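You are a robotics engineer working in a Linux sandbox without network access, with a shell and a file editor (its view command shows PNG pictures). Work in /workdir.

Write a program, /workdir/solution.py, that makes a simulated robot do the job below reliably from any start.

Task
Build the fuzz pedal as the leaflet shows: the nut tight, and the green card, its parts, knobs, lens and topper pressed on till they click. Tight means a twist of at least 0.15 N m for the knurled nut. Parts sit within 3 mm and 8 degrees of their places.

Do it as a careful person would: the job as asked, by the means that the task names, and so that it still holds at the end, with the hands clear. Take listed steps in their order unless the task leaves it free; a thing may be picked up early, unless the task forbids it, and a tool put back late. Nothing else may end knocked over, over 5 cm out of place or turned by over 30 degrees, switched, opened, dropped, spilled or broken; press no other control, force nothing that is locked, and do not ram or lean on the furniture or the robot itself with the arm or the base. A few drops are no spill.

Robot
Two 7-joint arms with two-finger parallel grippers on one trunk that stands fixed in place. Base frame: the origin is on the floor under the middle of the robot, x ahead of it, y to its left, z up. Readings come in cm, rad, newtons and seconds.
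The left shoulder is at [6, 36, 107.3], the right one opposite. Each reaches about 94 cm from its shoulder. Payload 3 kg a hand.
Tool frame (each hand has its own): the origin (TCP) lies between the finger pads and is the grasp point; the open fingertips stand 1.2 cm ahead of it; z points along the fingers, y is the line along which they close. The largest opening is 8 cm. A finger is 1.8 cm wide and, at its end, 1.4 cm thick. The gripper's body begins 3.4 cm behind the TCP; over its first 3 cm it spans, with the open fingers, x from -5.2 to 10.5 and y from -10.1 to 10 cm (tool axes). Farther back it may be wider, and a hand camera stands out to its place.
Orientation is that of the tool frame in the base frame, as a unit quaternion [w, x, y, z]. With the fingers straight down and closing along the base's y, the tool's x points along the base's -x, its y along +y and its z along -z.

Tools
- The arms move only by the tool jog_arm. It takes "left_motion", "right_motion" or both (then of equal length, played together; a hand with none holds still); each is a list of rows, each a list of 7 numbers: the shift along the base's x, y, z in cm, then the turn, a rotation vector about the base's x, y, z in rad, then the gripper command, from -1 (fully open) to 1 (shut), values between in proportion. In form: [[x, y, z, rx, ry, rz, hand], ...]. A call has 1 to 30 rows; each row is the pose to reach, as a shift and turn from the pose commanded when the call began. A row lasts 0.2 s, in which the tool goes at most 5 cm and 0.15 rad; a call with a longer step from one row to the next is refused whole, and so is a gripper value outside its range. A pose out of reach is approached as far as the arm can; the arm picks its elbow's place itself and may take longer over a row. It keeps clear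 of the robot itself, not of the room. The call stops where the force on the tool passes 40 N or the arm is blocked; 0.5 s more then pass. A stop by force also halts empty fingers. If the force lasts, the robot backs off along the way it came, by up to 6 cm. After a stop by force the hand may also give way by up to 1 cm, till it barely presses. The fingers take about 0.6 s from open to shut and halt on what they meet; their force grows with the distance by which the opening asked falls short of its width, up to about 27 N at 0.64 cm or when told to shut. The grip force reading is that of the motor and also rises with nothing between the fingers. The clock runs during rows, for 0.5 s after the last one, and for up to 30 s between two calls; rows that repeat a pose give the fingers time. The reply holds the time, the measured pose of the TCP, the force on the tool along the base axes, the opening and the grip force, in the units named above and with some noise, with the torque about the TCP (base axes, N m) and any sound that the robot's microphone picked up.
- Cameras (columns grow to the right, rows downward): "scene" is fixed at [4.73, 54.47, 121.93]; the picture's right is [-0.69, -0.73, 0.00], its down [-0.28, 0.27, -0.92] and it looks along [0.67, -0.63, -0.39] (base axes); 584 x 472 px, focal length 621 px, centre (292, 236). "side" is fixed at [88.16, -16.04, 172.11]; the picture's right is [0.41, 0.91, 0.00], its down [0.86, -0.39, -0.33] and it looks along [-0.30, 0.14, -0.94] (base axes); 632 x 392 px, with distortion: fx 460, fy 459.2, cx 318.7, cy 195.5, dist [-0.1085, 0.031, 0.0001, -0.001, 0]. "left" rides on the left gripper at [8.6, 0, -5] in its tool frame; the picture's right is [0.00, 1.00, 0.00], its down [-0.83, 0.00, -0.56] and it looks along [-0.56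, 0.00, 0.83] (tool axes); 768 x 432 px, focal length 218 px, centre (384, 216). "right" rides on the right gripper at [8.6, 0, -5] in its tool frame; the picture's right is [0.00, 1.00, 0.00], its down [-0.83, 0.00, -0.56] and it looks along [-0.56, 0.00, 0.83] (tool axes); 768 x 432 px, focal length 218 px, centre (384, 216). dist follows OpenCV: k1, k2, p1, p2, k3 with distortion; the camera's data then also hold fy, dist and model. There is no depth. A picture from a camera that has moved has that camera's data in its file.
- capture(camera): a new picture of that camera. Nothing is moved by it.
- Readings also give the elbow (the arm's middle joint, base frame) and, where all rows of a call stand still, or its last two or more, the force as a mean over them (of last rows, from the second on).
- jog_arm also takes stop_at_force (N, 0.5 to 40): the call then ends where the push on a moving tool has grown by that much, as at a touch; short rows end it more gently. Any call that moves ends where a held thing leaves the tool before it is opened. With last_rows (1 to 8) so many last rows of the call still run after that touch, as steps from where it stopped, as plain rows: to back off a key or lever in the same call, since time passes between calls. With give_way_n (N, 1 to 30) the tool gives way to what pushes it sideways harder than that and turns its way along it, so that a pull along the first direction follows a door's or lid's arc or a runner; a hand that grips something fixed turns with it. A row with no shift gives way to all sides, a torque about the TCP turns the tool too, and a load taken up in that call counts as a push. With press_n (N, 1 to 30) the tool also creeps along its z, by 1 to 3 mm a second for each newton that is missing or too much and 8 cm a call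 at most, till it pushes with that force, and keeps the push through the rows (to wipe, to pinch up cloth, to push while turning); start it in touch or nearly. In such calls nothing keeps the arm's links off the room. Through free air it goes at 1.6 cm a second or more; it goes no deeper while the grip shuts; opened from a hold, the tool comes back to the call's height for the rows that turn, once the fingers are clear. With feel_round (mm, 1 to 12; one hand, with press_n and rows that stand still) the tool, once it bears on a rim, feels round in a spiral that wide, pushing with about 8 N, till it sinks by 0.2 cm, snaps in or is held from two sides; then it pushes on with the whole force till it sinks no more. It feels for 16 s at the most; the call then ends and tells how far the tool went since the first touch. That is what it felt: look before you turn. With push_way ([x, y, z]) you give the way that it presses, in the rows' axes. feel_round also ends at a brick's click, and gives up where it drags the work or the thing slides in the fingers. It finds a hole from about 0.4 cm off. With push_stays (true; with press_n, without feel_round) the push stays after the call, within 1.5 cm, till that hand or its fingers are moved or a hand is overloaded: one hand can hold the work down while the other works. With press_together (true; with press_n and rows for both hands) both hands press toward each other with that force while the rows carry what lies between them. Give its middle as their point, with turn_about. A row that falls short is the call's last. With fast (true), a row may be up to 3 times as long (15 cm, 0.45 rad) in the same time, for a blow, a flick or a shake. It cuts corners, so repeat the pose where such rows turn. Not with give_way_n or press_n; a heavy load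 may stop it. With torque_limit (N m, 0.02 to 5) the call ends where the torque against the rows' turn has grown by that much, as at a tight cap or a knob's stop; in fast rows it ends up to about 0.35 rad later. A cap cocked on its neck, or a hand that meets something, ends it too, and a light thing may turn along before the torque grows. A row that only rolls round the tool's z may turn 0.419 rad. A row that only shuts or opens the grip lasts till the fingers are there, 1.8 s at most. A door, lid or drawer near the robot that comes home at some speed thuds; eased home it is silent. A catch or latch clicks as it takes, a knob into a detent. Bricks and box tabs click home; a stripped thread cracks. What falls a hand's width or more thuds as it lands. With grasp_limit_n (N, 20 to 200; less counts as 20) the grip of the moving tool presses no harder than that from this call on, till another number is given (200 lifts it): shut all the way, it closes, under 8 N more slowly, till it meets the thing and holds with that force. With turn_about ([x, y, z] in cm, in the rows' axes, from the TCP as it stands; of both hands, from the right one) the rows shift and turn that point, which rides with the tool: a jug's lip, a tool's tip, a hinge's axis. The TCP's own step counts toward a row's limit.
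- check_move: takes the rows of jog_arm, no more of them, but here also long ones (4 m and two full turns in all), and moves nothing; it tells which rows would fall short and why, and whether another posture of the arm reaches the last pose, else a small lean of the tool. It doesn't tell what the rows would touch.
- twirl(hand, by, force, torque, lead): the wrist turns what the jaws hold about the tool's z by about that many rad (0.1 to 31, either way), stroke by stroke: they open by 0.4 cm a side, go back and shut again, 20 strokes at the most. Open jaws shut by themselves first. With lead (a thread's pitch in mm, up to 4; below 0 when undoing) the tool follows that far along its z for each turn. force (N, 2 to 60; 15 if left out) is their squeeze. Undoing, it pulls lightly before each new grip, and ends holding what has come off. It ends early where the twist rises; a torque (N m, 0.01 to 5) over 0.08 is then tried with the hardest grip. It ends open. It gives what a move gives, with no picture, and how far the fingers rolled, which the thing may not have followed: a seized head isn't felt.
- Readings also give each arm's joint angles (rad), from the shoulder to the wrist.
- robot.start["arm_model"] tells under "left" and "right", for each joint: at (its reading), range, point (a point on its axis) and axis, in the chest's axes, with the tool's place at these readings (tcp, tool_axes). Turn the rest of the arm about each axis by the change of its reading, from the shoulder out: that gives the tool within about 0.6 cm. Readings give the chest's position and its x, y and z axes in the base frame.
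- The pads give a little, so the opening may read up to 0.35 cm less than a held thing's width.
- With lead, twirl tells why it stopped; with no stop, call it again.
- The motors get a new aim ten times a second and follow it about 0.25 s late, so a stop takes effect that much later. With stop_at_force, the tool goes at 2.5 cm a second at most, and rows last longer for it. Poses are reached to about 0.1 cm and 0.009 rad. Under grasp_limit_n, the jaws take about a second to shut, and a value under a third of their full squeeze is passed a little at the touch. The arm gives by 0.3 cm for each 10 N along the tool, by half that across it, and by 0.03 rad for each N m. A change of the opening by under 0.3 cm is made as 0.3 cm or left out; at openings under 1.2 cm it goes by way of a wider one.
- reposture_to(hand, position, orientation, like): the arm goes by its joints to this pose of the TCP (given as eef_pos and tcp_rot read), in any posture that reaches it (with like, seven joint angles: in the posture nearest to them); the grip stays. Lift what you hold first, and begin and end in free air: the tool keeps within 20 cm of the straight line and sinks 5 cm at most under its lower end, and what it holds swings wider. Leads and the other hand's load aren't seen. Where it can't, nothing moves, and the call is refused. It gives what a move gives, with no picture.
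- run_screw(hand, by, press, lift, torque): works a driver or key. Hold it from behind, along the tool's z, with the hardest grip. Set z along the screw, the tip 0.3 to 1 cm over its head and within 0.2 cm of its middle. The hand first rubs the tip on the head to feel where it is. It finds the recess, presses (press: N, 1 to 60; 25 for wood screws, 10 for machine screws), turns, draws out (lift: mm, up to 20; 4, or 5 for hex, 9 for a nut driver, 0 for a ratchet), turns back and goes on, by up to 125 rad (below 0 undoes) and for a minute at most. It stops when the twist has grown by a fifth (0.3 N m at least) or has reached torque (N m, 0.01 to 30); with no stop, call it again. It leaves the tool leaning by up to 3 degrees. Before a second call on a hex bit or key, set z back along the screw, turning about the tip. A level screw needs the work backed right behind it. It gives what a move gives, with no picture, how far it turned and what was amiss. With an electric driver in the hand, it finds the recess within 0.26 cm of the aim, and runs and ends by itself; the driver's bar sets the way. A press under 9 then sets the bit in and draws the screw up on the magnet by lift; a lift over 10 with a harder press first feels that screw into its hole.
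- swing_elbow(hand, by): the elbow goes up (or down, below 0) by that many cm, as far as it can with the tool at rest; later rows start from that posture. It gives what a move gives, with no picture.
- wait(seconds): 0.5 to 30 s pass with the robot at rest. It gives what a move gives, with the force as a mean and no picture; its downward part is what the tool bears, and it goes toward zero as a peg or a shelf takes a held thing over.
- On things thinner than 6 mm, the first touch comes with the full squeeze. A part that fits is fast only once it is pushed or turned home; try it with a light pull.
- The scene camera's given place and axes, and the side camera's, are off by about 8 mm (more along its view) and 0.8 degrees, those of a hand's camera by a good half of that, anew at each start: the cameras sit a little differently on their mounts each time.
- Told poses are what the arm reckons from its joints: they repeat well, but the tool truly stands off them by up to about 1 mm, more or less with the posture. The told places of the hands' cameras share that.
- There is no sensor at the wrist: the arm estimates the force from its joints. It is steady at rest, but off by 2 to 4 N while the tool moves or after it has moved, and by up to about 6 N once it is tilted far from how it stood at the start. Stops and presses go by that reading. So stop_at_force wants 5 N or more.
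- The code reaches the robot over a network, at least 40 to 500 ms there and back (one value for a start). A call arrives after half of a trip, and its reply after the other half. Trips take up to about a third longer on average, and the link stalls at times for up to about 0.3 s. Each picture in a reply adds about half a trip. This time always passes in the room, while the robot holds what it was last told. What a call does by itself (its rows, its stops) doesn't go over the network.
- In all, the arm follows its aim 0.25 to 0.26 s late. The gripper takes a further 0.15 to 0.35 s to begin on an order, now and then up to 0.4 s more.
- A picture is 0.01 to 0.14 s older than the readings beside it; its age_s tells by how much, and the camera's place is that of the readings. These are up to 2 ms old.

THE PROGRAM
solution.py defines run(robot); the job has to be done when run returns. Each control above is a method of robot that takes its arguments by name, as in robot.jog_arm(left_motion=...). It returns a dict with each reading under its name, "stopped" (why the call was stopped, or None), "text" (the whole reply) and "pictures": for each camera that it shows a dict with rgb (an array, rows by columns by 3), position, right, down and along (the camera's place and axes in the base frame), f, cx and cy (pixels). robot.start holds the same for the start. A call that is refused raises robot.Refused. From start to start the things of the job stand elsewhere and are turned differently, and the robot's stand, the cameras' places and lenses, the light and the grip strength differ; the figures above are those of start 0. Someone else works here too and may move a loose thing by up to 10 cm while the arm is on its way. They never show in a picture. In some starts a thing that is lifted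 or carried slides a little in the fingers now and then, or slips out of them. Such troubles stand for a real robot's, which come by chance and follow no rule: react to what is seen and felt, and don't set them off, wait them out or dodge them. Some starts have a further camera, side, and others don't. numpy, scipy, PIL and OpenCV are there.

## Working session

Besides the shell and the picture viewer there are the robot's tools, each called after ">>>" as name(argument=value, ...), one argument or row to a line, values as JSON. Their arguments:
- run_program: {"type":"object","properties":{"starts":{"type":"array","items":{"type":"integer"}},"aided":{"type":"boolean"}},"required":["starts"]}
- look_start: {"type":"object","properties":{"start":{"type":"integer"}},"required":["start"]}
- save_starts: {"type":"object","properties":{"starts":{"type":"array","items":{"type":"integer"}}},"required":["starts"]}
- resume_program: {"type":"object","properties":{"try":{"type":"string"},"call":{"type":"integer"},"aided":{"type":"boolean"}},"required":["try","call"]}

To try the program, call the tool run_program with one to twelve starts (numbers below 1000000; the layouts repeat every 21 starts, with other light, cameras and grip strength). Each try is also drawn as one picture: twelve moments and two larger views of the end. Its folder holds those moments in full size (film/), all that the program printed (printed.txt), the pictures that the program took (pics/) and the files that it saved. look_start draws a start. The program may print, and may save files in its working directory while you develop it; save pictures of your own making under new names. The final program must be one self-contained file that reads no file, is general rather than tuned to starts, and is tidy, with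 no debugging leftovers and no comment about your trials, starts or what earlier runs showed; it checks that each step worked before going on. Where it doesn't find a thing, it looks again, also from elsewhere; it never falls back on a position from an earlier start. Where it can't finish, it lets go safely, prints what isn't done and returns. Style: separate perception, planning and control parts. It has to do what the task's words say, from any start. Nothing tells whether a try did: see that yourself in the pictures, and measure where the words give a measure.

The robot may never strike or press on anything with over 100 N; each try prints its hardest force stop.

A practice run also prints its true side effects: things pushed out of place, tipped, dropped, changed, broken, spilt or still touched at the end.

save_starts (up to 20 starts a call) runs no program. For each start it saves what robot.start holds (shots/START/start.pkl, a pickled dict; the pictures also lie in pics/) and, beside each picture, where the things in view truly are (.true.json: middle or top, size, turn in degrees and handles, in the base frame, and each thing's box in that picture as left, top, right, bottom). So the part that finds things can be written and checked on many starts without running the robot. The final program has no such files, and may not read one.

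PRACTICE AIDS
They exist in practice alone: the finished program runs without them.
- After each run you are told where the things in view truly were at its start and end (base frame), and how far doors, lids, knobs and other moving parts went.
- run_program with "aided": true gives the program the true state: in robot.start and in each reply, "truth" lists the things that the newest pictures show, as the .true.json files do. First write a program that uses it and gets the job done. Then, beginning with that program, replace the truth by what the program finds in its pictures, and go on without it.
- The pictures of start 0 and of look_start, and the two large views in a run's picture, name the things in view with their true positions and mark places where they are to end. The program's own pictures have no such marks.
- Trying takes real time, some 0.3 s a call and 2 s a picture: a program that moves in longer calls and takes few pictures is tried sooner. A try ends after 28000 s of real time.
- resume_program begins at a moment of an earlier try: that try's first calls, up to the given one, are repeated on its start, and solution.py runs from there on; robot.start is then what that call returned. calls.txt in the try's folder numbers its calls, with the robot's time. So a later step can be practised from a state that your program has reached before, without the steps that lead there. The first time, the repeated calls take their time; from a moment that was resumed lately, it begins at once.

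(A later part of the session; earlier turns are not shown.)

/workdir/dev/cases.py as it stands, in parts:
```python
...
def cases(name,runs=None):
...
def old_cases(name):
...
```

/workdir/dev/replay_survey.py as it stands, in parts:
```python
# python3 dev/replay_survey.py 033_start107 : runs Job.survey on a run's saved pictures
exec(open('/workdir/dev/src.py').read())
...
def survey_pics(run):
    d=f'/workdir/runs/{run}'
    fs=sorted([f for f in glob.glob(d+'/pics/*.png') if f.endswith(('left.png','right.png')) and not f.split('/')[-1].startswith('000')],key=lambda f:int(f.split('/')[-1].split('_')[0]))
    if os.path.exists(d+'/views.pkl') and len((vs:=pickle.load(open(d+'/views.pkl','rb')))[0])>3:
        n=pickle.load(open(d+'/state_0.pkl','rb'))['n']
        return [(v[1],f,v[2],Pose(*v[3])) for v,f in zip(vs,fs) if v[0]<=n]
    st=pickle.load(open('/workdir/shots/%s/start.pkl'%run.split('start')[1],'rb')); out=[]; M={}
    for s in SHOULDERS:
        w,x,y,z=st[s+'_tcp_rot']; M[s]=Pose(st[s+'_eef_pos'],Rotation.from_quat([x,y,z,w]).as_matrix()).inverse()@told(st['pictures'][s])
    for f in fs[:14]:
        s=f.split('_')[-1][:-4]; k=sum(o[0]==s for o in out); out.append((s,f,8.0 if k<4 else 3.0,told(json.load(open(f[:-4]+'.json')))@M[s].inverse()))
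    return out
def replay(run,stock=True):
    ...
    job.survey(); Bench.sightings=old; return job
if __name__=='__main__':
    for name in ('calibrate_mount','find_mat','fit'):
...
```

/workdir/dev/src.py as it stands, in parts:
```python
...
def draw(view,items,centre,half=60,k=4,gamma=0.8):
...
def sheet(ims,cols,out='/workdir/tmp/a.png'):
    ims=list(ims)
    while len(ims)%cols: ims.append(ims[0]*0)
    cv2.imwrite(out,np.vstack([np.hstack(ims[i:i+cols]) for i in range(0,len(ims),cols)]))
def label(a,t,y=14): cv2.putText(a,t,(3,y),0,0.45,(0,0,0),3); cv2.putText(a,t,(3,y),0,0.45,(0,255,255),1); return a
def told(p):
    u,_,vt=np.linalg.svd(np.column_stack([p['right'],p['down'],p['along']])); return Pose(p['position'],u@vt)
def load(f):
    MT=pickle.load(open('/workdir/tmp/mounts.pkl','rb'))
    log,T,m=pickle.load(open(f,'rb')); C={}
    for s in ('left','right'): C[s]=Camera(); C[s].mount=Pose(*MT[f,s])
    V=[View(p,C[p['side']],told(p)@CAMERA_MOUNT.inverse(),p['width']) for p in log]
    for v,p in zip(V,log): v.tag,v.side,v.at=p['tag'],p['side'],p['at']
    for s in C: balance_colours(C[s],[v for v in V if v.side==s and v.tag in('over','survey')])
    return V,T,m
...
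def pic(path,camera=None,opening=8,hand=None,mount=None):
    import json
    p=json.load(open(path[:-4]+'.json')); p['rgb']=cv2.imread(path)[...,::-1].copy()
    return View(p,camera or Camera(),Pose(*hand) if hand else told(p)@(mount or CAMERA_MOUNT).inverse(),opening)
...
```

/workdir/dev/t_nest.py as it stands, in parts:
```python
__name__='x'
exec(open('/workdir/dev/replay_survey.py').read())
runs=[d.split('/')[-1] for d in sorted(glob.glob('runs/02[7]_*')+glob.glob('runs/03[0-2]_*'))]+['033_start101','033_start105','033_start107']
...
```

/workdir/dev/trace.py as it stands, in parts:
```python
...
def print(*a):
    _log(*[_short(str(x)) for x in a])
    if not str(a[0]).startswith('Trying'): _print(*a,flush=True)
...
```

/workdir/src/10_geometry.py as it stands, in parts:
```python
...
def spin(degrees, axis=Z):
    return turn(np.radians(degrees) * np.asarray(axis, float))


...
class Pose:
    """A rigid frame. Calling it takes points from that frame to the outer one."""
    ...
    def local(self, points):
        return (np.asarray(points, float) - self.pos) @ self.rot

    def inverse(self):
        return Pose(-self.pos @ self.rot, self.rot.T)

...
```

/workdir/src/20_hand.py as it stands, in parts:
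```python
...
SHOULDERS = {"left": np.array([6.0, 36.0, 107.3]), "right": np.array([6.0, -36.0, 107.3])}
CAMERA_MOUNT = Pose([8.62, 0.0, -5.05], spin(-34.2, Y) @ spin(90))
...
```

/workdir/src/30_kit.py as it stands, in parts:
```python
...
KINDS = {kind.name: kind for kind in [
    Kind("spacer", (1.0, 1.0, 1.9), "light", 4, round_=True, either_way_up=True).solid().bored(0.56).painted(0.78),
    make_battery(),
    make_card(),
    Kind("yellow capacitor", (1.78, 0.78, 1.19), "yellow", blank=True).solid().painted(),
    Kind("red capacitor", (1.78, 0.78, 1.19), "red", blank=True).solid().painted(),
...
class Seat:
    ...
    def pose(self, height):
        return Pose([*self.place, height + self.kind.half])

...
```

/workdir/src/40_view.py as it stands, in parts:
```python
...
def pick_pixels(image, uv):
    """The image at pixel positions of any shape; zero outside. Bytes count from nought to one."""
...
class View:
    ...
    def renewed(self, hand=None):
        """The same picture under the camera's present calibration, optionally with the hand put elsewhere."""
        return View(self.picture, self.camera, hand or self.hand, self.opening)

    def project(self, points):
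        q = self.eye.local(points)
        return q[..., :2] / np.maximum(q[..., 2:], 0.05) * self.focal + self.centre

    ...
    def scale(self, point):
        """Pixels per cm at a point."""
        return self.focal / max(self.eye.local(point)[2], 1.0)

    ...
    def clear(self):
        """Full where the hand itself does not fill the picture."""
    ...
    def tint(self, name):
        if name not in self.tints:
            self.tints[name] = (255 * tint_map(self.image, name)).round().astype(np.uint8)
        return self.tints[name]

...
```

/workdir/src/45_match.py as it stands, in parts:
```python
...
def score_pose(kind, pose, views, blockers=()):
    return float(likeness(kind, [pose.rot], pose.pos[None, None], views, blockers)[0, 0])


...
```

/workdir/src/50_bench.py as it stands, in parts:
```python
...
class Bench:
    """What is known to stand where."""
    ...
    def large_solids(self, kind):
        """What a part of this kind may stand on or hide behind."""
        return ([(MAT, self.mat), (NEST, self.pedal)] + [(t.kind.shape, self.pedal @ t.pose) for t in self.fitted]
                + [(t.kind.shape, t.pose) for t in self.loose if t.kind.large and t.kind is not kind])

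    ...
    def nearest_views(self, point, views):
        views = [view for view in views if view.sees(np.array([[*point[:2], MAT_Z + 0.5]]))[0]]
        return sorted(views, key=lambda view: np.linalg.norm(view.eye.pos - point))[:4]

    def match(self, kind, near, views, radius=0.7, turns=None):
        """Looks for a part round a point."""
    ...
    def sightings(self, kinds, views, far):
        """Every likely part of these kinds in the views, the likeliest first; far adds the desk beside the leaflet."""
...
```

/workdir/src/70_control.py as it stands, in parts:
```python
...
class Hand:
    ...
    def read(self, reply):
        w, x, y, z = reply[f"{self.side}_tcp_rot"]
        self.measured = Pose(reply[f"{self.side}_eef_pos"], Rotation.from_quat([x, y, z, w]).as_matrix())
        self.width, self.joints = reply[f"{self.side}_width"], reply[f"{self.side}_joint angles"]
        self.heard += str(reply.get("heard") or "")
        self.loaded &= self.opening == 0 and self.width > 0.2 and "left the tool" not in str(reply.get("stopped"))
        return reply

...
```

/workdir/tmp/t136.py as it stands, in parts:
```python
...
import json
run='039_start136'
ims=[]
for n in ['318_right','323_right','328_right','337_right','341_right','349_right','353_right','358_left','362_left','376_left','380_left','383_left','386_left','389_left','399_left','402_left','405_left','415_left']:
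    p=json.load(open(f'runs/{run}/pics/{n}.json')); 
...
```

```bash
cd /workdir && cat > tmp/t136b.py <<'EOF'
src=open('/workdir/dev/replay_survey.py').read().split("if __name__")[0]; exec(src)
import json
old=Bench.sightings
def sg(b,kinds,views,far):
    r=old(b,kinds,views,far); b.last=r; return r
Bench.sightings=sg
job=replay('039_start136',True); b=job.bench
print('mat',b.mat.pos,b.mat.yaw)
for t in b.loose: print(t.kind.name,b.mat.local(t.pose.pos),round(t.pose.yaw),round(t.pose.tilt),round(t.score,2))
print()
for t in b.last:
    if t.kind.name in('chip','knob') and t.score>-0.05: print(t.kind.name,b.mat.local(t.pose.pos),round(t.pose.yaw),round(t.pose.tilt),round(t.score,2))
run='039_start136'
st=pickle.load(open('/workdir/shots/136/start.pkl','rb')); M={}
for s in SHOULDERS:
    w,x,y,z=st[s+'_tcp_rot']; M[s]=Pose(st[s+'_eef_pos'],Rotation.from_quat([x,y,z,w]).as_matrix()).inverse()@told(st['pictures'][s])
def vw(n):
    s=n.split('_')[1]; f=f'/workdir/runs/{run}/pics/{n}.png'; h=told(json.load(open(f[:-4]+'.json')))@M[s].inverse()
    return pic(f,job.hands[s].camera,8.0,(h.pos,h.rot))
for near,names in (([62.3,-7.9,76],['349_right','353_right','358_left']),([77.2,17.9,76.5],['376_left','380_left','383_left'])):
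    vs=[vw(n) for n in names]
    for k in (1,2,3):
        print(k,[(n,b.mat.local((t:=b.match(KINDS[n],np.array(near),vs[:k],0.9)).pose.pos).round(1),round(t.pose.tilt),round(t.score,2)) for n in('chip','knob')])
pickle.dump((b.mat.pos,b.mat.rot,{s:(h.camera.mount.pos,h.camera.mount.rot,h.camera.gain) for s,h in job.hands.items()}),open('/workdir/tmp/b136.pkl','wb'))
EOF
time python3 tmp/t136b.py
```

```text
mat [74.199 -7.021 76.   ] -0.1325940928231045
card [-0.034 19.194  1.027] 0 0 0.82
cover [-0.067 10.819  1.927] 0 0 0.91
battery [-5.344 39.685 -0.117] 104 0 0.97
washer [  5.896 -21.488   1.124] 3 0 0.96
spacer [-2.257 23.893  0.999] 4 0 0.94
knob [ -3.911 -24.998   0.766] 145 0 0.74
nut [  8.614 -30.692   0.467] -6 0 0.72
lens [-11.627 -17.693  -0.485] 4 0 0.67
spacer [-9.978 36.567 -0.005] 0 0 0.6
yellow capacitor [-11.167  -7.895  -0.274] 88 44 0.56
topper [ 10.019 -26.506   0.591] -3 0 0.55
spacer [ 4.734 36.107  0.003] -4 0 0.54
knob [-12.729  -0.743  -0.04 ] 85 90 0.53
spacer [10.377 24.191  0.991] -1 0 0.53
red capacitor [  2.113 -29.401   0.451] 9 90 0.51
knob [-12.487 -27.263  -0.294] -156 0 0.36
chip [13.825 10.303 -0.011] -112 90 0.2

knob [ -3.911 -24.998   0.766] 145 0 0.74
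knob [-12.729  -0.743  -0.04 ] 85 90 0.53
knob [-12.738  -0.743  -0.048] 86 90 0.53
knob [-12.487 -27.263  -0.294] -156 0 0.36
chip [-12.057 -27.239  -0.582] -102 90 0.29
chip [-12.43   -0.606  -0.62 ] 89 180 0.26
chip [13.825 10.303 -0.011] -112 90 0.2
knob [14.153 10.353 -0.067] 47 90 0.2
knob [14.172 10.349 -0.077] 42 90 0.19
knob [-2.098  0.623  1.533] 2 90 0.17
chip [-1.838 -1.232  1.322] 0 180 0.17
knob [-1.924 -0.239  1.212] 88 90 0.16
knob [ 11.034 -17.037   0.305] -5 38 0.14
chip [ 10.981 -17.146   0.142] 34 113 0.14
knob [0.988 0.585 1.416] -172 90 0.13
chip [-2.753  0.822  1.884] -165 90 0.12
knob [-2.232  1.324  1.86 ] 97 90 0.11
chip [ -3.659 -25.414   0.409] 19 180 0.09
chip [ 1.334 -1.177  1.288] -175 180 0.09
knob [-4.003 -1.513  1.231] -3 90 0.07
chip [-6.237  1.83   1.289] -2 90 0.03
knob [ 3.56  -1.646  1.26 ] 44 90 0.01
knob [ 2.517 -0.962  1.831] 81 90 0.01
chip [-3.401 39.535 -0.588] -67 0 0.01
chip [ 12.204 -28.346  -0.608] -40 90 -0.01
chip [ 5.409 -0.046  0.704] 44 0 -0.02
knob [ 4.42  -0.413  1.242] 92 90 -0.05
1 [('chip', array([-12.4,  -0.3,  -0.6]), 180, 0.51), ('knob', array([-12.8,  -0.8,  -0.1]), 90, 0.65)]
2 [('chip', array([-12. ,  -0.3,  -0.6]), 90, 0.17), ('knob', array([-12.8,  -0.7,  -0. ]), 90, 0.55)]
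3 [('chip', array([-12.4,  -0.7,  -0.6]), 90, 0.17), ('knob', array([-12.8,  -0.8,  -0. ]), 90, 0.53)]
1 [('chip', array([ 3.1, 24.6,  0.4]), 180, 0.69), ('knob', array([ 3. , 25. ,  0.9]), 90, 0.77)]
2 [('chip', array([ 3.1, 24.6,  0.4]), 180, 0.34), ('knob', array([ 3. , 24.9,  1. ]), 90, 0.7)]
3 [('chip', array([ 2.8, 25.3,  1. ]), 90, 0.1), ('knob', array([ 3. , 24.9,  1. ]), 90, 0.59)]
real	1m26.835s
user	1m20.551s
sys	0m2.076s
```

```bash
cd /workdir && cat > tmp/t136c.py <<'EOF'
exec(open('/workdir/dev/src.py').read())
import json
run='039_start136'
fs=sorted(glob.glob(f'runs/{run}/pics/*.png'))
T={int(l.split()[0]):l.split()[1] for l in open(f'runs/{run}/calls.txt') if l[0].isdigit()}
for f in fs:
    n=int(f.split('/')[-1][:3])
    if 250<n<470:
        p=json.load(open(f[:-4]+'.json')); h=told(p)@CAMERA_MOUNT.inverse()
        print(f.split('/')[-1][:-4],T[n],'eye',np.round(np.array(p['position'])-[74.2,-7,76],1),'tcp',np.round(h.pos-[74.2,-7,76],1))
ims=[]
for n in ['376_left','383_left','386_left','389_left','399_left','405_left']:
    a=cv2.imread(f'runs/{run}/pics/{n}.png')[::-1,::-1].copy(); a=cv2.resize(a,None,fx=.85,fy=.85); ims.append(label(a,n))
sheet(ims,2)
EOF
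python3 tmp/t136c.py
```

```text
252_right 533.9 eye [  1.  -31.3  10.9] tcp [  5.1 -24.2   5.2]
257_right 544.5 eye [  3.9 -40.    5.3] tcp [  2.1 -30.2   5.7]
269_right 564.2 eye [ -1.7 -18.5  11.1] tcp [ -1.7 -10.4   5.3]
274_right 575.4 eye [  0.2 -25.3  10.6] tcp [ -1.5 -16.8   5.6]
279_right 585.6 eye [  0.2 -10.7  10.8] tcp [ 0.2 -2.1  5.7]
288_right 600.2 eye [ 1.3 -3.5 13.5] tcp [-2.8  3.6  7.7]
292_right 610.9 eye [-3.9  0.8 13.5] tcp [ 4.4 -4.  10.9]
301_right 624.7 eye [-13.   -8.9  10.2] tcp [-5.9 -4.8  4.4]
306_right 633.5 eye [-17.5  -7.8  12.6] tcp [-11.1  -7.9   4.9]
318_right 657.6 eye [-8.  -8.9 11. ] tcp [ 0.1 -8.9  5.2]
323_right 671.5 eye [ -5.8 -17.7  10.7] tcp [-6.  -9.1  5.6]
328_right 683.4 eye [-10.9  -1.7  10.7] tcp [-2.3 -1.7  5.7]
337_right 703.6 eye [-2.2 -3.7 13.5] tcp [-2.1  4.4  7.7]
341_right 710.4 eye [-6.4  0.8 13.5] tcp [ 1.9 -4.  10.8]
349_right 724.5 eye [-14.4  -0.2  10. ] tcp [-6.2 -0.2  4.2]
353_right 736.5 eye [-9.9 -4.6 10. ] tcp [-14.7   3.8   7.3]
358_left 749.0 eye [-8.4  6.8  9.8] tcp [-13.1  -1.7   7.2]
362_left 751.3 eye [-20.5  -1.8   9.3] tcp [-11.9  -0.7   4.3]
376_left 779.3 eye [ 3.  23.6 10.9] tcp [ 3.  31.7  5.1]
380_left 781.6 eye [ 0.5 29.9 10.9] tcp [ 5.4 21.5  8.3]
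383_left 793.5 eye [10.  29.5 10.9] tcp [ 2.9 25.4  5.1]
386_left 797.0 eye [16.2 10.2 12.3] tcp [10.5 10.2  4.1]
389_left 805.6 eye [16.2 10.2 12.3] tcp [10.5 10.2  4.1]
399_left 829.4 eye [15.4 10.3 12.2] tcp [ 9.7 10.2  4. ]
402_left 831.7 eye [15.4 10.3 12.2] tcp [ 9.7 10.2  4. ]
405_left 839.1 eye [15.4 10.4 12.2] tcp [ 9.7 10.3  4. ]
415_left 859.8 eye [15.2  9.4 12.4] tcp [9.6 9.3 4.1]
418_left 866.8 eye [15.2  9.4 12.3] tcp [9.6 9.3 4.1]
421_left 875.1 eye [15.2  9.3 12.3] tcp [9.6 9.3 4.1]
430_left 899.3 eye [15.3  9.1 12.3] tcp [9.6 9.1 4.1]
440_left 924.2 eye [15.2  9.1 12.3] tcp [9.5 9.1 4.1]
443_left 927.7 eye [15.2  9.2 12.3] tcp [9.5 9.1 4. ]
446_left 936.1 eye [15.2  9.1 12.3] tcp [9.5 9.1 4.1]
455_left 954.9 eye [15.2  9.  12.3] tcp [9.6 9.1 4.1]
458_left 958.5 eye [15.2  9.  12.3] tcp [9.5 9.1 4.1]
468_left 988.8 eye [15.2  9.3 12.3] tcp [9.6 9.2 4.1]
```

View /workdir/tmp/a.png

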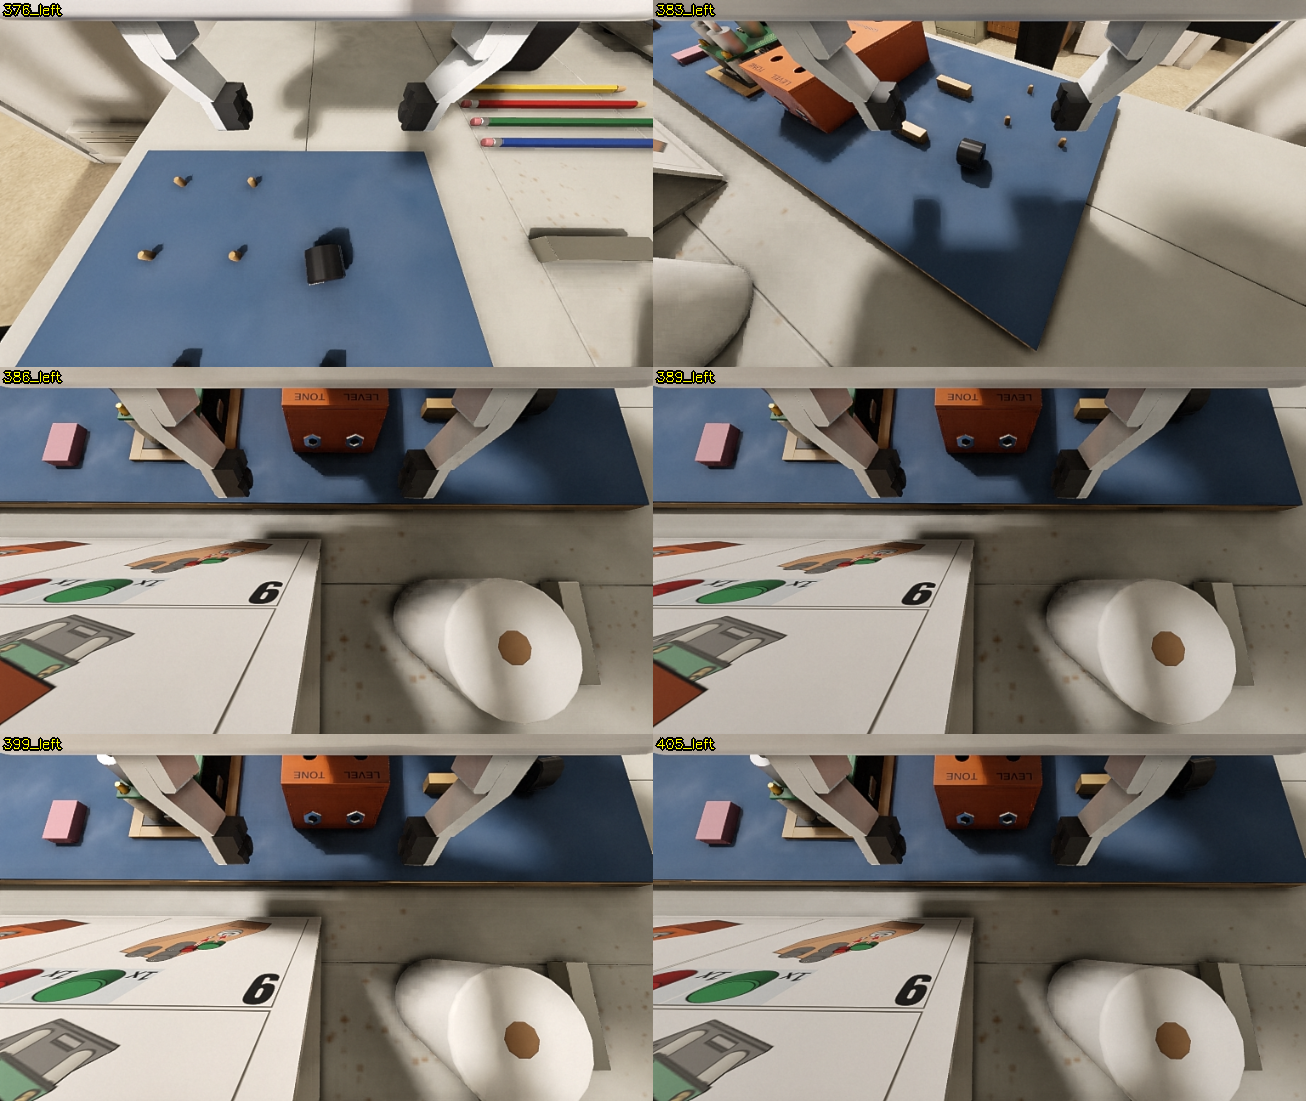

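```bash
cd /workdir
cat dev/t_cases.py; sed -n '60,158p' src/10_geometry.py; sed -n '1,60p' src/30_kit.py; grep -n -i "chip" runs/037_start115/trace.txt | cut -c1-200 | head -30
```

```text
exec(open('/workdir/dev/src.py').read()); exec(open('/workdir/dev/cases.py').read())
if os.environ.get('X'): exec(open(os.environ['X']).read())
NAME={'spacer':'spacer','battery':'battery','chip':'chip','washer':'washer','nut':'nut','knob':'knob','lens':'lens','capacitor':None}
rng=np.random.default_rng(0); ims=[]
for name in sys.argv[1].split(','):
    R=[]; t0=time.time()
    for run,vs,S,t,B in cases(name)+old_cases(name):
        c=np.array(t['centre']); v=vs[0]
        k=KINDS[name if name!='capacitor' else 'red capacitor' if pick_pixels(v.tint('red'),v.project(c))>pick_pixels(v.tint('yellow'),v.project(c)) else 'yellow capacitor']
        row=[]
        for views in (S,vs[:1],vs[:2]):
            th=B.match(k,c+[*rng.uniform(-.3,.3,2),0],views,.8)
            ey=abs(wrap(th.pose.yaw-t['yaw']-90,360 if k.keyed else 180)) if t['tilt']<3 and not k.round else 0
            et=abs(th.pose.tilt-t['tilt']); et=min(et,abs(180-th.pose.tilt-t['tilt'])) if k.blank or k.either_way_up else et
            row.append((th.score,np.linalg.norm(th.pose.pos-c),ey,et))
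        R.append(row); r=np.array(row)
        if r[0,0]<.2 or r[0,1]>.4 or r[1:,0].min()<.25 or r[1:,1].max()>.22 or r[1:,2].max()>5 or r[1:,3].max()>10:
            print(' ',name,run,B.mat.local(c).round(1),f't{t["tilt"]}',' | '.join('s%.2f d%.2f y%.0f t%.0f'%tuple(x) for x in r))
            ims+=[label(draw(u,[(k.shape,th.pose)],c,int(u.scale(c)*k.radius*1.3)+2,100/(int(u.scale(c)*k.radius*1.3)+2)),run) for u in (vs*2)[:2]]
        for u in S+vs:
            u.tints.clear(); [u.__dict__.pop(a,0) for a in('image','edges','soft_edges','speckle','clear')]
    R=np.array(R); print(name,len(R),'score min/10/50',*np.percentile(R[:,:,0],[0,10,50],axis=0).T.round(2),'d90',np.percentile(R[:,:,1],90,axis=0).round(2),'yaw90',np.percentile(R[:,:,2],90,axis=0).round(1),f'{(time.time()-t0)/len(R)/3:.2f}s',flush=True)
if ims: sheet([cv2.resize(a,(200,200)) for a in ims[:24]],6)
    def shifted(self, by):
        return Pose(self.pos + by, self.rot)

    @property
    def yaw(self):
        return heading(self.rot[:, 0])

    @property
    def tilt(self):
        return angle_between(self.rot[:, 2], Z)


def rectangle(length, width, x=0.0, y=0.0):
    return np.array([[1, 1], [-1, 1], [-1, -1], [1, -1]]) * [length / 2, width / 2] + [x, y]


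def circle(diameter, x=0.0, y=0.0, sides=20):
    a = np.arange(sides) * 2 * np.pi / sides
    return np.column_stack([np.cos(a), np.sin(a)]) * diameter / 2 + [x, y]


def lifted(outline, z):
    return np.column_stack([outline, np.full(len(outline), z)])


class Shape:
    """A thing's model: convex prisms, which block the view and the hand, and samples along its edges."""

    def __init__(self, spacing=0.25):
        self.spacing = spacing
        self.corners, self.planes = [], []
        self.samples = np.zeros((0, 13))  # point, tangent, both faces' normals, seen only as an outline

    def line(self, a, b, face=Z, other=None, smooth=False):
        a, b = np.array(a, float), np.array(b, float)
        n = max(1, int(round(np.linalg.norm(b - a) / self.spacing)))
        points = a + np.outer((np.arange(n) + 0.5) / n, b - a)
        rest = np.concatenate([unit(b - a), face, face if other is None else other, [smooth]])
        self.samples = np.vstack([self.samples, np.column_stack([points, np.tile(rest, (n, 1))])])
        return self

    def mark(self, outline, z, face=Z):
        """A flat figure, such as a hole's rim or a printed patch."""
        points = lifted(outline, z)
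        for a, b in zip(points, np.roll(points, -1, 0)):
            self.line(a, b, face)
        return self

    def prism(self, outline, z0, z1, edges="top sides foot"):
        low, high = lifted(outline, z0), lifted(outline, z1)
        walls = unit(np.cross(np.roll(low, -1, 0) - low, Z))
        normals = np.vstack([walls, Z, -Z])
        self.corners.append(np.vstack([low, high]))
        self.planes.append(np.column_stack([normals, np.append((walls * low).sum(1), [z1, -z0])]))
        for i in range(len(low)):
            j = (i + 1) % len(low)
            if "top" in edges:
                self.line(high[i], high[j], Z, walls[i])
            if "foot" in edges:
                self.line(low[i], low[j], -Z, walls[i])
            if "sides" in edges:
                self.line(low[i], high[i], walls[i - 1], walls[i], smooth=len(low) > 4)
        return self

    def joined(self, other, pose, edges=True):
        """Takes in another shape, which stands at a pose in this one's frame."""
        for corners, planes in zip(other.corners, other.planes):
            normals = planes[:, :3] @ pose.rot.T
            self.corners.append(pose(corners))
            self.planes.append(np.column_stack([normals, planes[:, 3] + normals @ pose.pos]))
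        if edges:
            s = other.samples
            turned = [s[:, i:i + 3] @ pose.rot.T for i in (3, 6, 9)]
            self.samples = np.vstack([self.samples, np.column_stack([pose(s[:, :3]), *turned, s[:, 12]])])
        return self

    def facing(self, eye):
        """The samples turned toward an eye."""
        s = self.samples
        toward = eye - s[:, :3]
        first, second = (s[:, 6:9] * toward).sum(1) > 0, (s[:, 9:12] * toward).sum(1) > 0
        return s[np.where(s[:, 12] > 0, first != second, first | second)]

    def hides(self, eye, points, margin=-0.02):
        """Which points lie behind one of the prisms, seen from an eye."""
        hidden = np.zeros(len(points), bool)
        if len(points) == 0:
            return hidden
        low, high = np.minimum(points.min(0), eye), np.maximum(points.max(0), eye)
        for planes, corners in zip(self.planes, self.corners):
            if (corners.min(0) > high).any() or (corners.max(0) + margin < low).any():
                continue
            room = planes[:, 3] + margin - planes[:, :3] @ eye
            rate = (points - eye) @ planes[:, :3].T
            t = room / np.where(np.abs(rate) < 1e-9, 1e-9, rate)
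            enter = np.where(rate < 0, t, 0).max(1)
            leave = np.where(rate >= 0, t, 0.995).min(1)
            hidden |= enter < np.minimum(leave, 0.995)
        return hidden
# ---------------------------------------------------------------------------
# Models of the kit. The pedal's x runs from the switch to the pots; its heights count from the mat.
# ---------------------------------------------------------------------------

TABLE_Z, MAT_Z = 75.0, 76.0
MAT_SIZE, NEST_SIZE = np.array([21.0, 66.0]), np.array([14.7, 7.5])
LEAFLET_X, LEAFLET_Y = (13.2, 15.4), (-37.0, 11.4)  # where its foot may stand, from the mat's middle
DESK_X, DESK_Y = 23.0, 44.0  # how far the desk beside the leaflet is clear of tall things
RAILS = np.array([0.0, 19.2, 0.9])  # where the card lies ready
POSTS = [(5.6, -2.0), (5.6, 2.0), (-5.6, -2.0), (-5.6, 2.0)]
POTS = [(4.6, -1.4), (4.6, 1.4), (2.0, 0.0)]
LAMP, SWITCH = (-1.0, 0.0), (-4.2, 0.0)
SOCKETS = {"red capacitor": (0.32, -1.73), "yellow capacitor": (-2.09, -1.73), "chip": (-1.0, 1.54)}
PLATE_Z, CARD_Z, COVER_Z = 0.3, 2.2, 4.0


def rim_points(outline, spacing):
    """Points along an outline, and the outward normal at each."""
    points, normals = [], []
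    for a, b in zip(outline, np.roll(outline, -1, 0)):
        row = np.linspace(a, b, 2 + int(np.linalg.norm(b - a) / spacing))[:-1]
        points.append(row)
        normals.append(np.tile(unit((b - a)[::-1] * [1, -1]), (len(row), 1)))
    return np.vstack(points), np.vstack(normals)


class Kind:
    """A sort of part. Its frame lies in its middle; x is its length or pointer, z is up once it is fitted.

    A keyed part has a front; a blank one has a top that its form does not show.
    """

    def __init__(self, name, size, tint, count=1, round_=False, keyed=False, either_way_up=False, blank=False):
        self.name, self.size, self.tint, self.count = name, np.array(size, float), tint, count
        self.round, self.keyed, self.either_way_up, self.blank = round_, keyed, either_way_up, blank
        self.half = self.size[2] / 2
        self.radius = np.linalg.norm(self.size[1:] if round_ else self.size) / 2
        self.large = self.radius > 5
        self.outline = circle(size[0], sides=16) if round_ else rectangle(*size[:2])
        self.press = (self.half * Z, 0.0)  # where fingertips push it home, and how far apart they are
        self.handle, self.probes = None, {}  # the handle is a piece to take it by, and that piece's pose
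        spacing = 0.15 * max(self.size) ** 0.5
        self.shape = Shape(spacing)
        rim = rim_points(self.outline, spacing)[0]
        walls = [lifted(rim, z) for z in np.linspace(-self.half, self.half, 2 + int(size[2] / spacing))]
        ends = [lifted(rim[::2] * share, z) for share in (0.25, 0.5, 0.75) for z in (-self.half, self.half)]
        self.skin = np.vstack(walls + ends)

    @property
    def plain(self):
        """Whether it is one body with nothing standing on it."""
        return len(self.shape.planes) == 1

    def uprightness(self, rot):
        return abs(rot[2, 2]) if self.either_way_up else rot[2, 2]

    def twin(self, rot, like):
        """Of the turns in which the part looks as it does in this one, the one nearest to another."""
        rolled = self.round and abs(rot[2, 2]) < 0.3
        flips = [np.eye(3)] + [spin(180, X)] * int(self.blank or self.either_way_up or rolled)
3:[44] mat [74.19 -7.06 76.  ] -0.11 pedal [74.19 -7.06 76.  ] -0.10 missing [] low ['chip (10.99,-17.12,0.14) yaw30 t102 s0.19']
75:[316] ===== 8 chip cpu127 r [0.8, 0.9, -0.5, 1.5, 0.5, 0.9, 0.6]
76:[325]  see chip (10.31,-17.01,0.38) yaw81 t0 s0.63 v2  TRUE d[0.0, 0.0, 0.0] y81 t0
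79:[341]  see chip (6.01,-15.01,0.41) yaw81 t0 s0.67 v1  TRUE d[0.0, 0.0, -0.0] y81 t0
84:[364]  see chip (-1.03,1.50,2.89) yaw-0 t1 s0.71 v2  TRUE d[0.0, 0.1, 0.0] y-1 t0
```

```bash
cd /workdir && cat dev/cases.py; cat > tmp/t136d.py <<'EOF'
src=open('/workdir/dev/replay_survey.py').read().split("if __name__")[0]; exec(src)
job=replay('039_start136',False); b=job.bench
both=[v.renewed() for v in job.seen[2:]]
k=KINDS['chip']; P=Pose(b.mat([10.33,-17.0,0.41]),spin(81))
vs=b.nearest_views(P.pos,both); S=b.large_solids(k)
print([ (b.mat.local(v.eye.pos).round(1), round(v.scale(P.pos),1)) for v in vs])
print('true',score_pose(k,P,vs,S),[round(score_pose(k,P,[v],S),2) for v in vs])
t=b.match(k,P.pos,both,0.8); print(b.mat.local(t.pose.pos),t.pose.yaw,t.pose.tilt,t.score)
sheet([draw(v,[(k.shape,P)],P.pos,25,6) for v in vs]+[draw(v,[],P.pos,25,6) for v in vs],4)
om=Bench.match
def m(b,kind,near,*a):
    r=om(b,kind,near,*a); print(b.mat.local(near).round(1),'->',b.mat.local(r.pose.pos).round(1),round(r.score,2)); return r
Bench.match=m
b.sightings([k],both,False)
EOF
time python3 tmp/t136d.py
```

```text
# cases(name): per run, the close views of a part while it lay where it first lay: (tag, views, survey views, truth, bench)
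import os
def cases(name,runs=None):
    out=[]
    for d in sorted(glob.glob('/workdir/runs/0[2-9]*_start*/views.pkl')):
        run=d.split('/')[-2]; vs=pickle.load(open(d,'rb'))
        if len(vs[0])<5 or not os.path.exists(d[:-9]+'state_0.pkl') or runs and not any(r in run for r in runs): continue
        V=run_views(run); n0=run_bench(run,0).n; T=[]
        for v in vs:
            if v[0]<=n0: T+=[t for t in v[4] or [] if name in t['name'] and not any(np.linalg.norm(np.subtract(t['centre'],u['centre']))<.3 for u in T)]
        for t in T:
            c=np.array(t['centre']); near=[v[0] for v in vs if v[0]>n0 and np.linalg.norm(np.array(v[3][0])-c)<13 and any(name in u['name'] and np.linalg.norm(u['centre']-c)<.15 and abs(u['tilt']-t['tilt'])<5 for u in v[4] or [])]
            near=[n for n in near if V[n].sees(c[None])[0] and np.linalg.norm(V[n].eye.pos-c)<15.5]
            if near: out.append((run,[V[n] for n in near],[V[n] for n in V.list if n<=n0][2:],t,bench_at(run,near[0])))
    return out
def old_cases(name):
    out=[]
    for f in RUNS:
        V,T,m=load(f); B=Bench(Pose(m)); a,b,p,q,L=pickle.load(open(f[:-8]+'/bench.pkl','rb')) if os.path.exists(f[:-8]+'/bench.pkl') else (m,np.eye(3),m,np.eye(3),[])
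        B=Bench(Pose(a,b)); B.pedal=Pose(p,q); B.loose=[Thing(KINDS[n],Pose(x,r),s) for n,x,r,s in L]
        for i,v in enumerate(V):
            if v.tag.startswith('nadir') and name in v.tag:
                _,n,x,y=v.tag.split(':'); t=min([t for t in T if t['name']==n],key=lambda t:abs(t['centre'][0]-float(x))+abs(t['centre'][1]-float(y)))
                out.append((f.split('/')[-2],[u for u in V[i:i+2] if u.tag.endswith(v.tag[5:])],[u for u in V if u.tag=='survey'],t,B))
    return out
[(array([ -5.6, -16. ,  16.7]), np.float64(11.1)), (array([ -3.6, -29. ,  16.7]), np.float64(11.4)), (array([ -8.5, -15.9,  16.7]), np.float64(10.7)), (array([-7.5, -3. , 16.6]), np.float64(10.8))]
true -0.10493347468122309 [-0.14, -0.16, -0.13, -0.02]
[ 10.567 -16.953   0.447] 79.61895215041366 0.0 0.3548581366667629
[ -3.6 -25.    0.7] -> [ -3.7 -25.4   0.4] 0.09
[-11.6 -26.6  -0.3] -> [-12.1 -27.2  -0.6] 0.29
[-12.    0.2  -0.3] -> [-12.4  -0.6  -0.6] 0.26
[13.8 10.4 -0.3] -> [13.8 10.3 -0. ] 0.2
[-3.6 40.  -0.3] -> [-3.4 39.5 -0.6] 0.01
[ 5.4 -0.4  1. ] -> [ 5.4 -0.   0.7] 0.1
[-6.   1.2  1. ] -> [-6.2  1.8  1.3] 0.15
[ 10.  -24.8   0.7] -> [ 11.  -25.2   0.1] -0.05
[ 12.2 -27.8  -0.3] -> [ 12.2 -28.3  -0.6] -0.01
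[ 11.6 -17.8  -0.3] -> [ 11.  -17.1   0.1] 0.14
[-2.2 -1.   1. ] -> [-1.8 -1.2  1.3] 0.29
[ 2.  -1.2  1. ] -> [ 1.3 -1.2  1.3] 0.21
[-2.2  1.   1. ] -> [-2.8  0.8  1.9] 0.24
real	0m22.046s
user	0m21.155s
sys	0m0.695s
```

View /workdir/tmp/a.png

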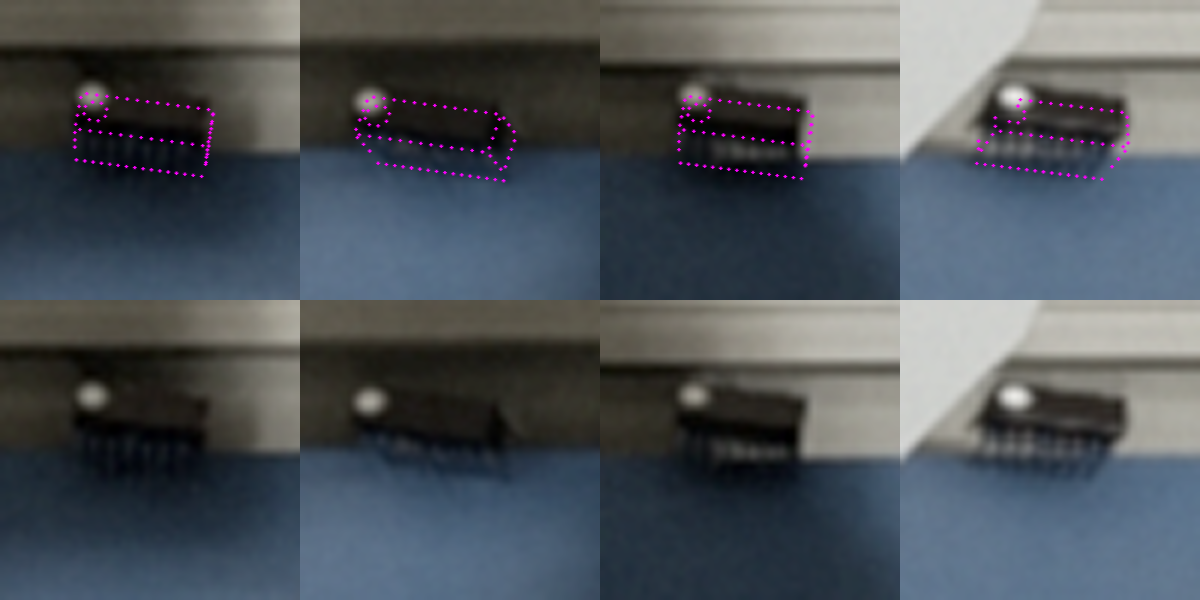

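```bash
cd /workdir && cat dev/t_rank.py; cat dev/ed.py; cat > dev/t_rival.py <<'EOF'
# python3 dev/t_rival.py chip knob : own score against a rival kind's, in the close views
exec(open('/workdir/dev/src.py').read()); exec(open('/workdir/dev/cases.py').read())
name,rivals=sys.argv[1],sys.argv[2].split(',')
R=[]; t0=time.time(); C=cases(name)+old_cases(name); C=C[::max(1,len(C)//60)]
for run,vs,S,t,B in C:
    c=np.array(t['centre']); v=vs[0]
    if name=='capacitor' and pick_pixels(v.tint('red'),v.project(c))<pick_pixels(v.tint('yellow'),v.project(c)): continue
    k=KINDS[name if name!='capacitor' else 'red capacitor']; row=[]
    for views in (vs[:1],vs[:2]):
        th=B.match(k,c,views,.8); row+=[th.score,max(B.match(KINDS[r],th.pose.pos,views,.8).score for r in rivals)]
    R.append(row)
    if row[0]-row[1]<.08 or row[2]-row[3]<.08: print(' ',run,B.mat.local(c).round(1),t['tilt'],len(vs),np.round(row,2),flush=True)
    for u in S+vs:
        u.tints.clear(); [u.__dict__.pop(a,0) for a in('image','edges','soft_edges','speckle','clear')]
R=np.array(R); print(name,len(R),'own1',np.percentile(R[:,0],[0,10,50]).round(2),'own2',np.percentile(R[:,2],[0,10,50]).round(2),'rival1',np.percentile(R[:,1],[50,90,100]).round(2),'rival2',np.percentile(R[:,3],[50,90,100]).round(2),
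 'margin1',np.percentile(R[:,0]-R[:,1],[0,10,50]).round(2),'margin2',np.percentile(R[:,2]-R[:,3],[0,10,50]).round(2),f'{time.time()-t0:.0f}s')
EOF
(timeout 560 python3 dev/t_rival.py chip knob > tmp/r1.txt 2>&1 &  timeout 560 python3 dev/t_rival.py knob chip > tmp/r2.txt 2>&1; wait); cat tmp/r1.txt tmp/r2.txt
```

```text
# survey sightings: score of each true part against the best false one
exec(open('/workdir/dev/src.py').read()); exec(open('/workdir/dev/cases.py').read())
if os.environ.get('X'): exec(open(os.environ['X']).read())
def surveys():
    for d in sorted(glob.glob('/workdir/runs/0[2-9]*_start*/state_0.pkl')):
        run=d.split('/')[-2]
        if not any(run.startswith(r) for r in os.environ.get('R','023,027').split(',')): continue
        V=run_views(run); B=run_bench(run,0); st=int(run.split('start')[1])%21; T=[]
        for f in glob.glob(f'/workdir/shots/{st}/pics/*.true.json')+glob.glob(f'/workdir/shots/{st+21}/pics/*.true.json'):
            j=__import__('json').load(open(f)); j=j['things'] if isinstance(j,dict) else j
            T+=[t for t in j if not any(np.linalg.norm(np.subtract(t['centre'],u['centre']))<.3 for u in T)]
        yield run,[V[n] for n in V.list if n<=B.n][2:],T,B
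if __name__=='__main__':
  names=sys.argv[1].split(','); R={n:[] for n in names}
  for run,S,T,B in surveys():
    B.loose=[t for t in B.loose if t.kind.radius>5]
    for n in names:
        k=KINDS[n]; F=B.sightings([k],S); mine=[np.array(t['centre']) for t in T if n.split()[-1] in t['name']]; others=[np.array(t['centre']) for t in T]
        true=[max([f.score for f in F if np.linalg.norm(f.pose.pos-c)<.6],default=-1) for c in mine]
        false=[f for f in F if all(np.linalg.norm((f.pose.pos-c)[:2])>.9 for c in others)][:1]
        R[n].append((min(true,default=1),false[0].score if false else -1))
        if R[n][-1][0]<max(.2,R[n][-1][1]+.1): print(' ',run,n,np.round(true,2),[(round(f.score,2),B.pedal.local(f.pose.pos).round(1).tolist()) for f in false],flush=True)
  for n in names: r=np.array(R[n]); print(n,'true',np.percentile(r[:,0],[0,10,50]).round(2),'false',np.percentile(r[:,1],[50,90,100]).round(2),'wrong',(r[:,0]<r[:,1]).sum())
def sub(f,a,b):
    f=f if '/' in f else __import__('glob').glob(f'/workdir/src/{f}*')[0]
    s=open(f).read(); assert s.count(a)==1,(f,a[:80],s.count(a)); open(f,'w').write(s.replace(a,b))
def between(f,a,b,new):
    f=f if '/' in f else __import__('glob').glob(f'/workdir/src/{f}*')[0]
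    s=open(f).read(); i=s.index(a); j=s.index(b,i) if b else len(s); open(f,'w').write(s[:i]+new+s[j:])
chip 58 own1 [-0.08  0.35  0.53] own2 [-0.08  0.39  0.55] rival1 [0.02 0.14 0.24] rival2 [-0.03  0.1   0.14] margin1 [0.12 0.3  0.5 ] margin2 [0.12 0.32 0.57] 159s
  038_start121 [-12.7 -18.2  -0.1] 90 2 [0.39 0.34 0.44 0.16]
  017_start8 [ -5.9 -15.    0.7] 0 2 [-0.38 -0.38 -0.37 -0.36]
knob 79 own1 [-0.38  0.45  0.72] own2 [-0.37  0.48  0.74] rival1 [0.26 0.35 0.53] rival2 [0.21 0.28 0.34] margin1 [-0.    0.16  0.44] margin2 [-0.01  0.28  0.53] 199s
```

```bash
cd /workdir && ( (timeout 280 python3 dev/t_rival.py washer nut; timeout 280 python3 dev/t_rival.py lens "red capacitor") > tmp/r1.txt 2>&1 &  (timeout 280 python3 dev/t_rival.py nut washer; timeout 280 python3 dev/t_rival.py capacitor lens) > tmp/r2.txt 2>&1; wait); cat tmp/r1.txt tmp/r2.txt
```

```text
washer 51 own1 [0.7  0.79 0.91] own2 [0.59 0.9  0.99] rival1 [0.37 0.43 0.44] rival2 [0.22 0.33 0.44] margin1 [0.35 0.39 0.57] margin2 [0.46 0.61 0.79] 18s
  030_start73 [-11.8 -17.7  -0.5] 0 5 [ 0.04 -0.03  0.31  0.04]
  018_start56 [-12.2 -27.8  -0.4] 90 2 [0.63 0.58 0.7  0.32]
lens 54 own1 [0.04 0.48 0.59] own2 [0.26 0.51 0.66] rival1 [0.26 0.33 0.58] rival2 [0.19 0.28 0.37] margin1 [0.06 0.2  0.31] margin2 [0.12 0.29 0.46] 52s
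  030_start68 [-11.4 -23.9  -0.1] 27 7 [0.12 0.15 0.27 0.16]
  030_start70 [-11.  -27.5   0.1] 38 2 [0.52 0.46 0.76 0.4 ]
  037_start110 [-11.6 -24.   -0.1] 27 7 [0.   0.2  0.39 0.16]
nut 51 own1 [0.   0.48 0.68] own2 [0.27 0.55 0.77] rival1 [0.35 0.48 0.57] rival2 [0.29 0.4  0.5 ] margin1 [-0.2   0.12  0.33] margin2 [0.11 0.23 0.45] 18s
  027_start15 [-11.6 -20.4  -0.6] 90 1 [-0.22 -0.19 -0.22 -0.19]
  037_start117 [ 12.3 -13.8  -0.1] 90 8 [0.4  0.27 0.23 0.24]
  018_start54 [ 12.3 -13.8  -0.1] 90 2 [-1.   -1.    0.25  0.08]
capacitor 57 own1 [-1.    0.54  0.65] own2 [-0.22  0.53  0.7 ] rival1 [0.27 0.31 0.39] rival2 [0.18 0.33 0.39] margin1 [-0.03  0.27  0.39] margin2 [-0.03  0.3   0.49] 41s
```

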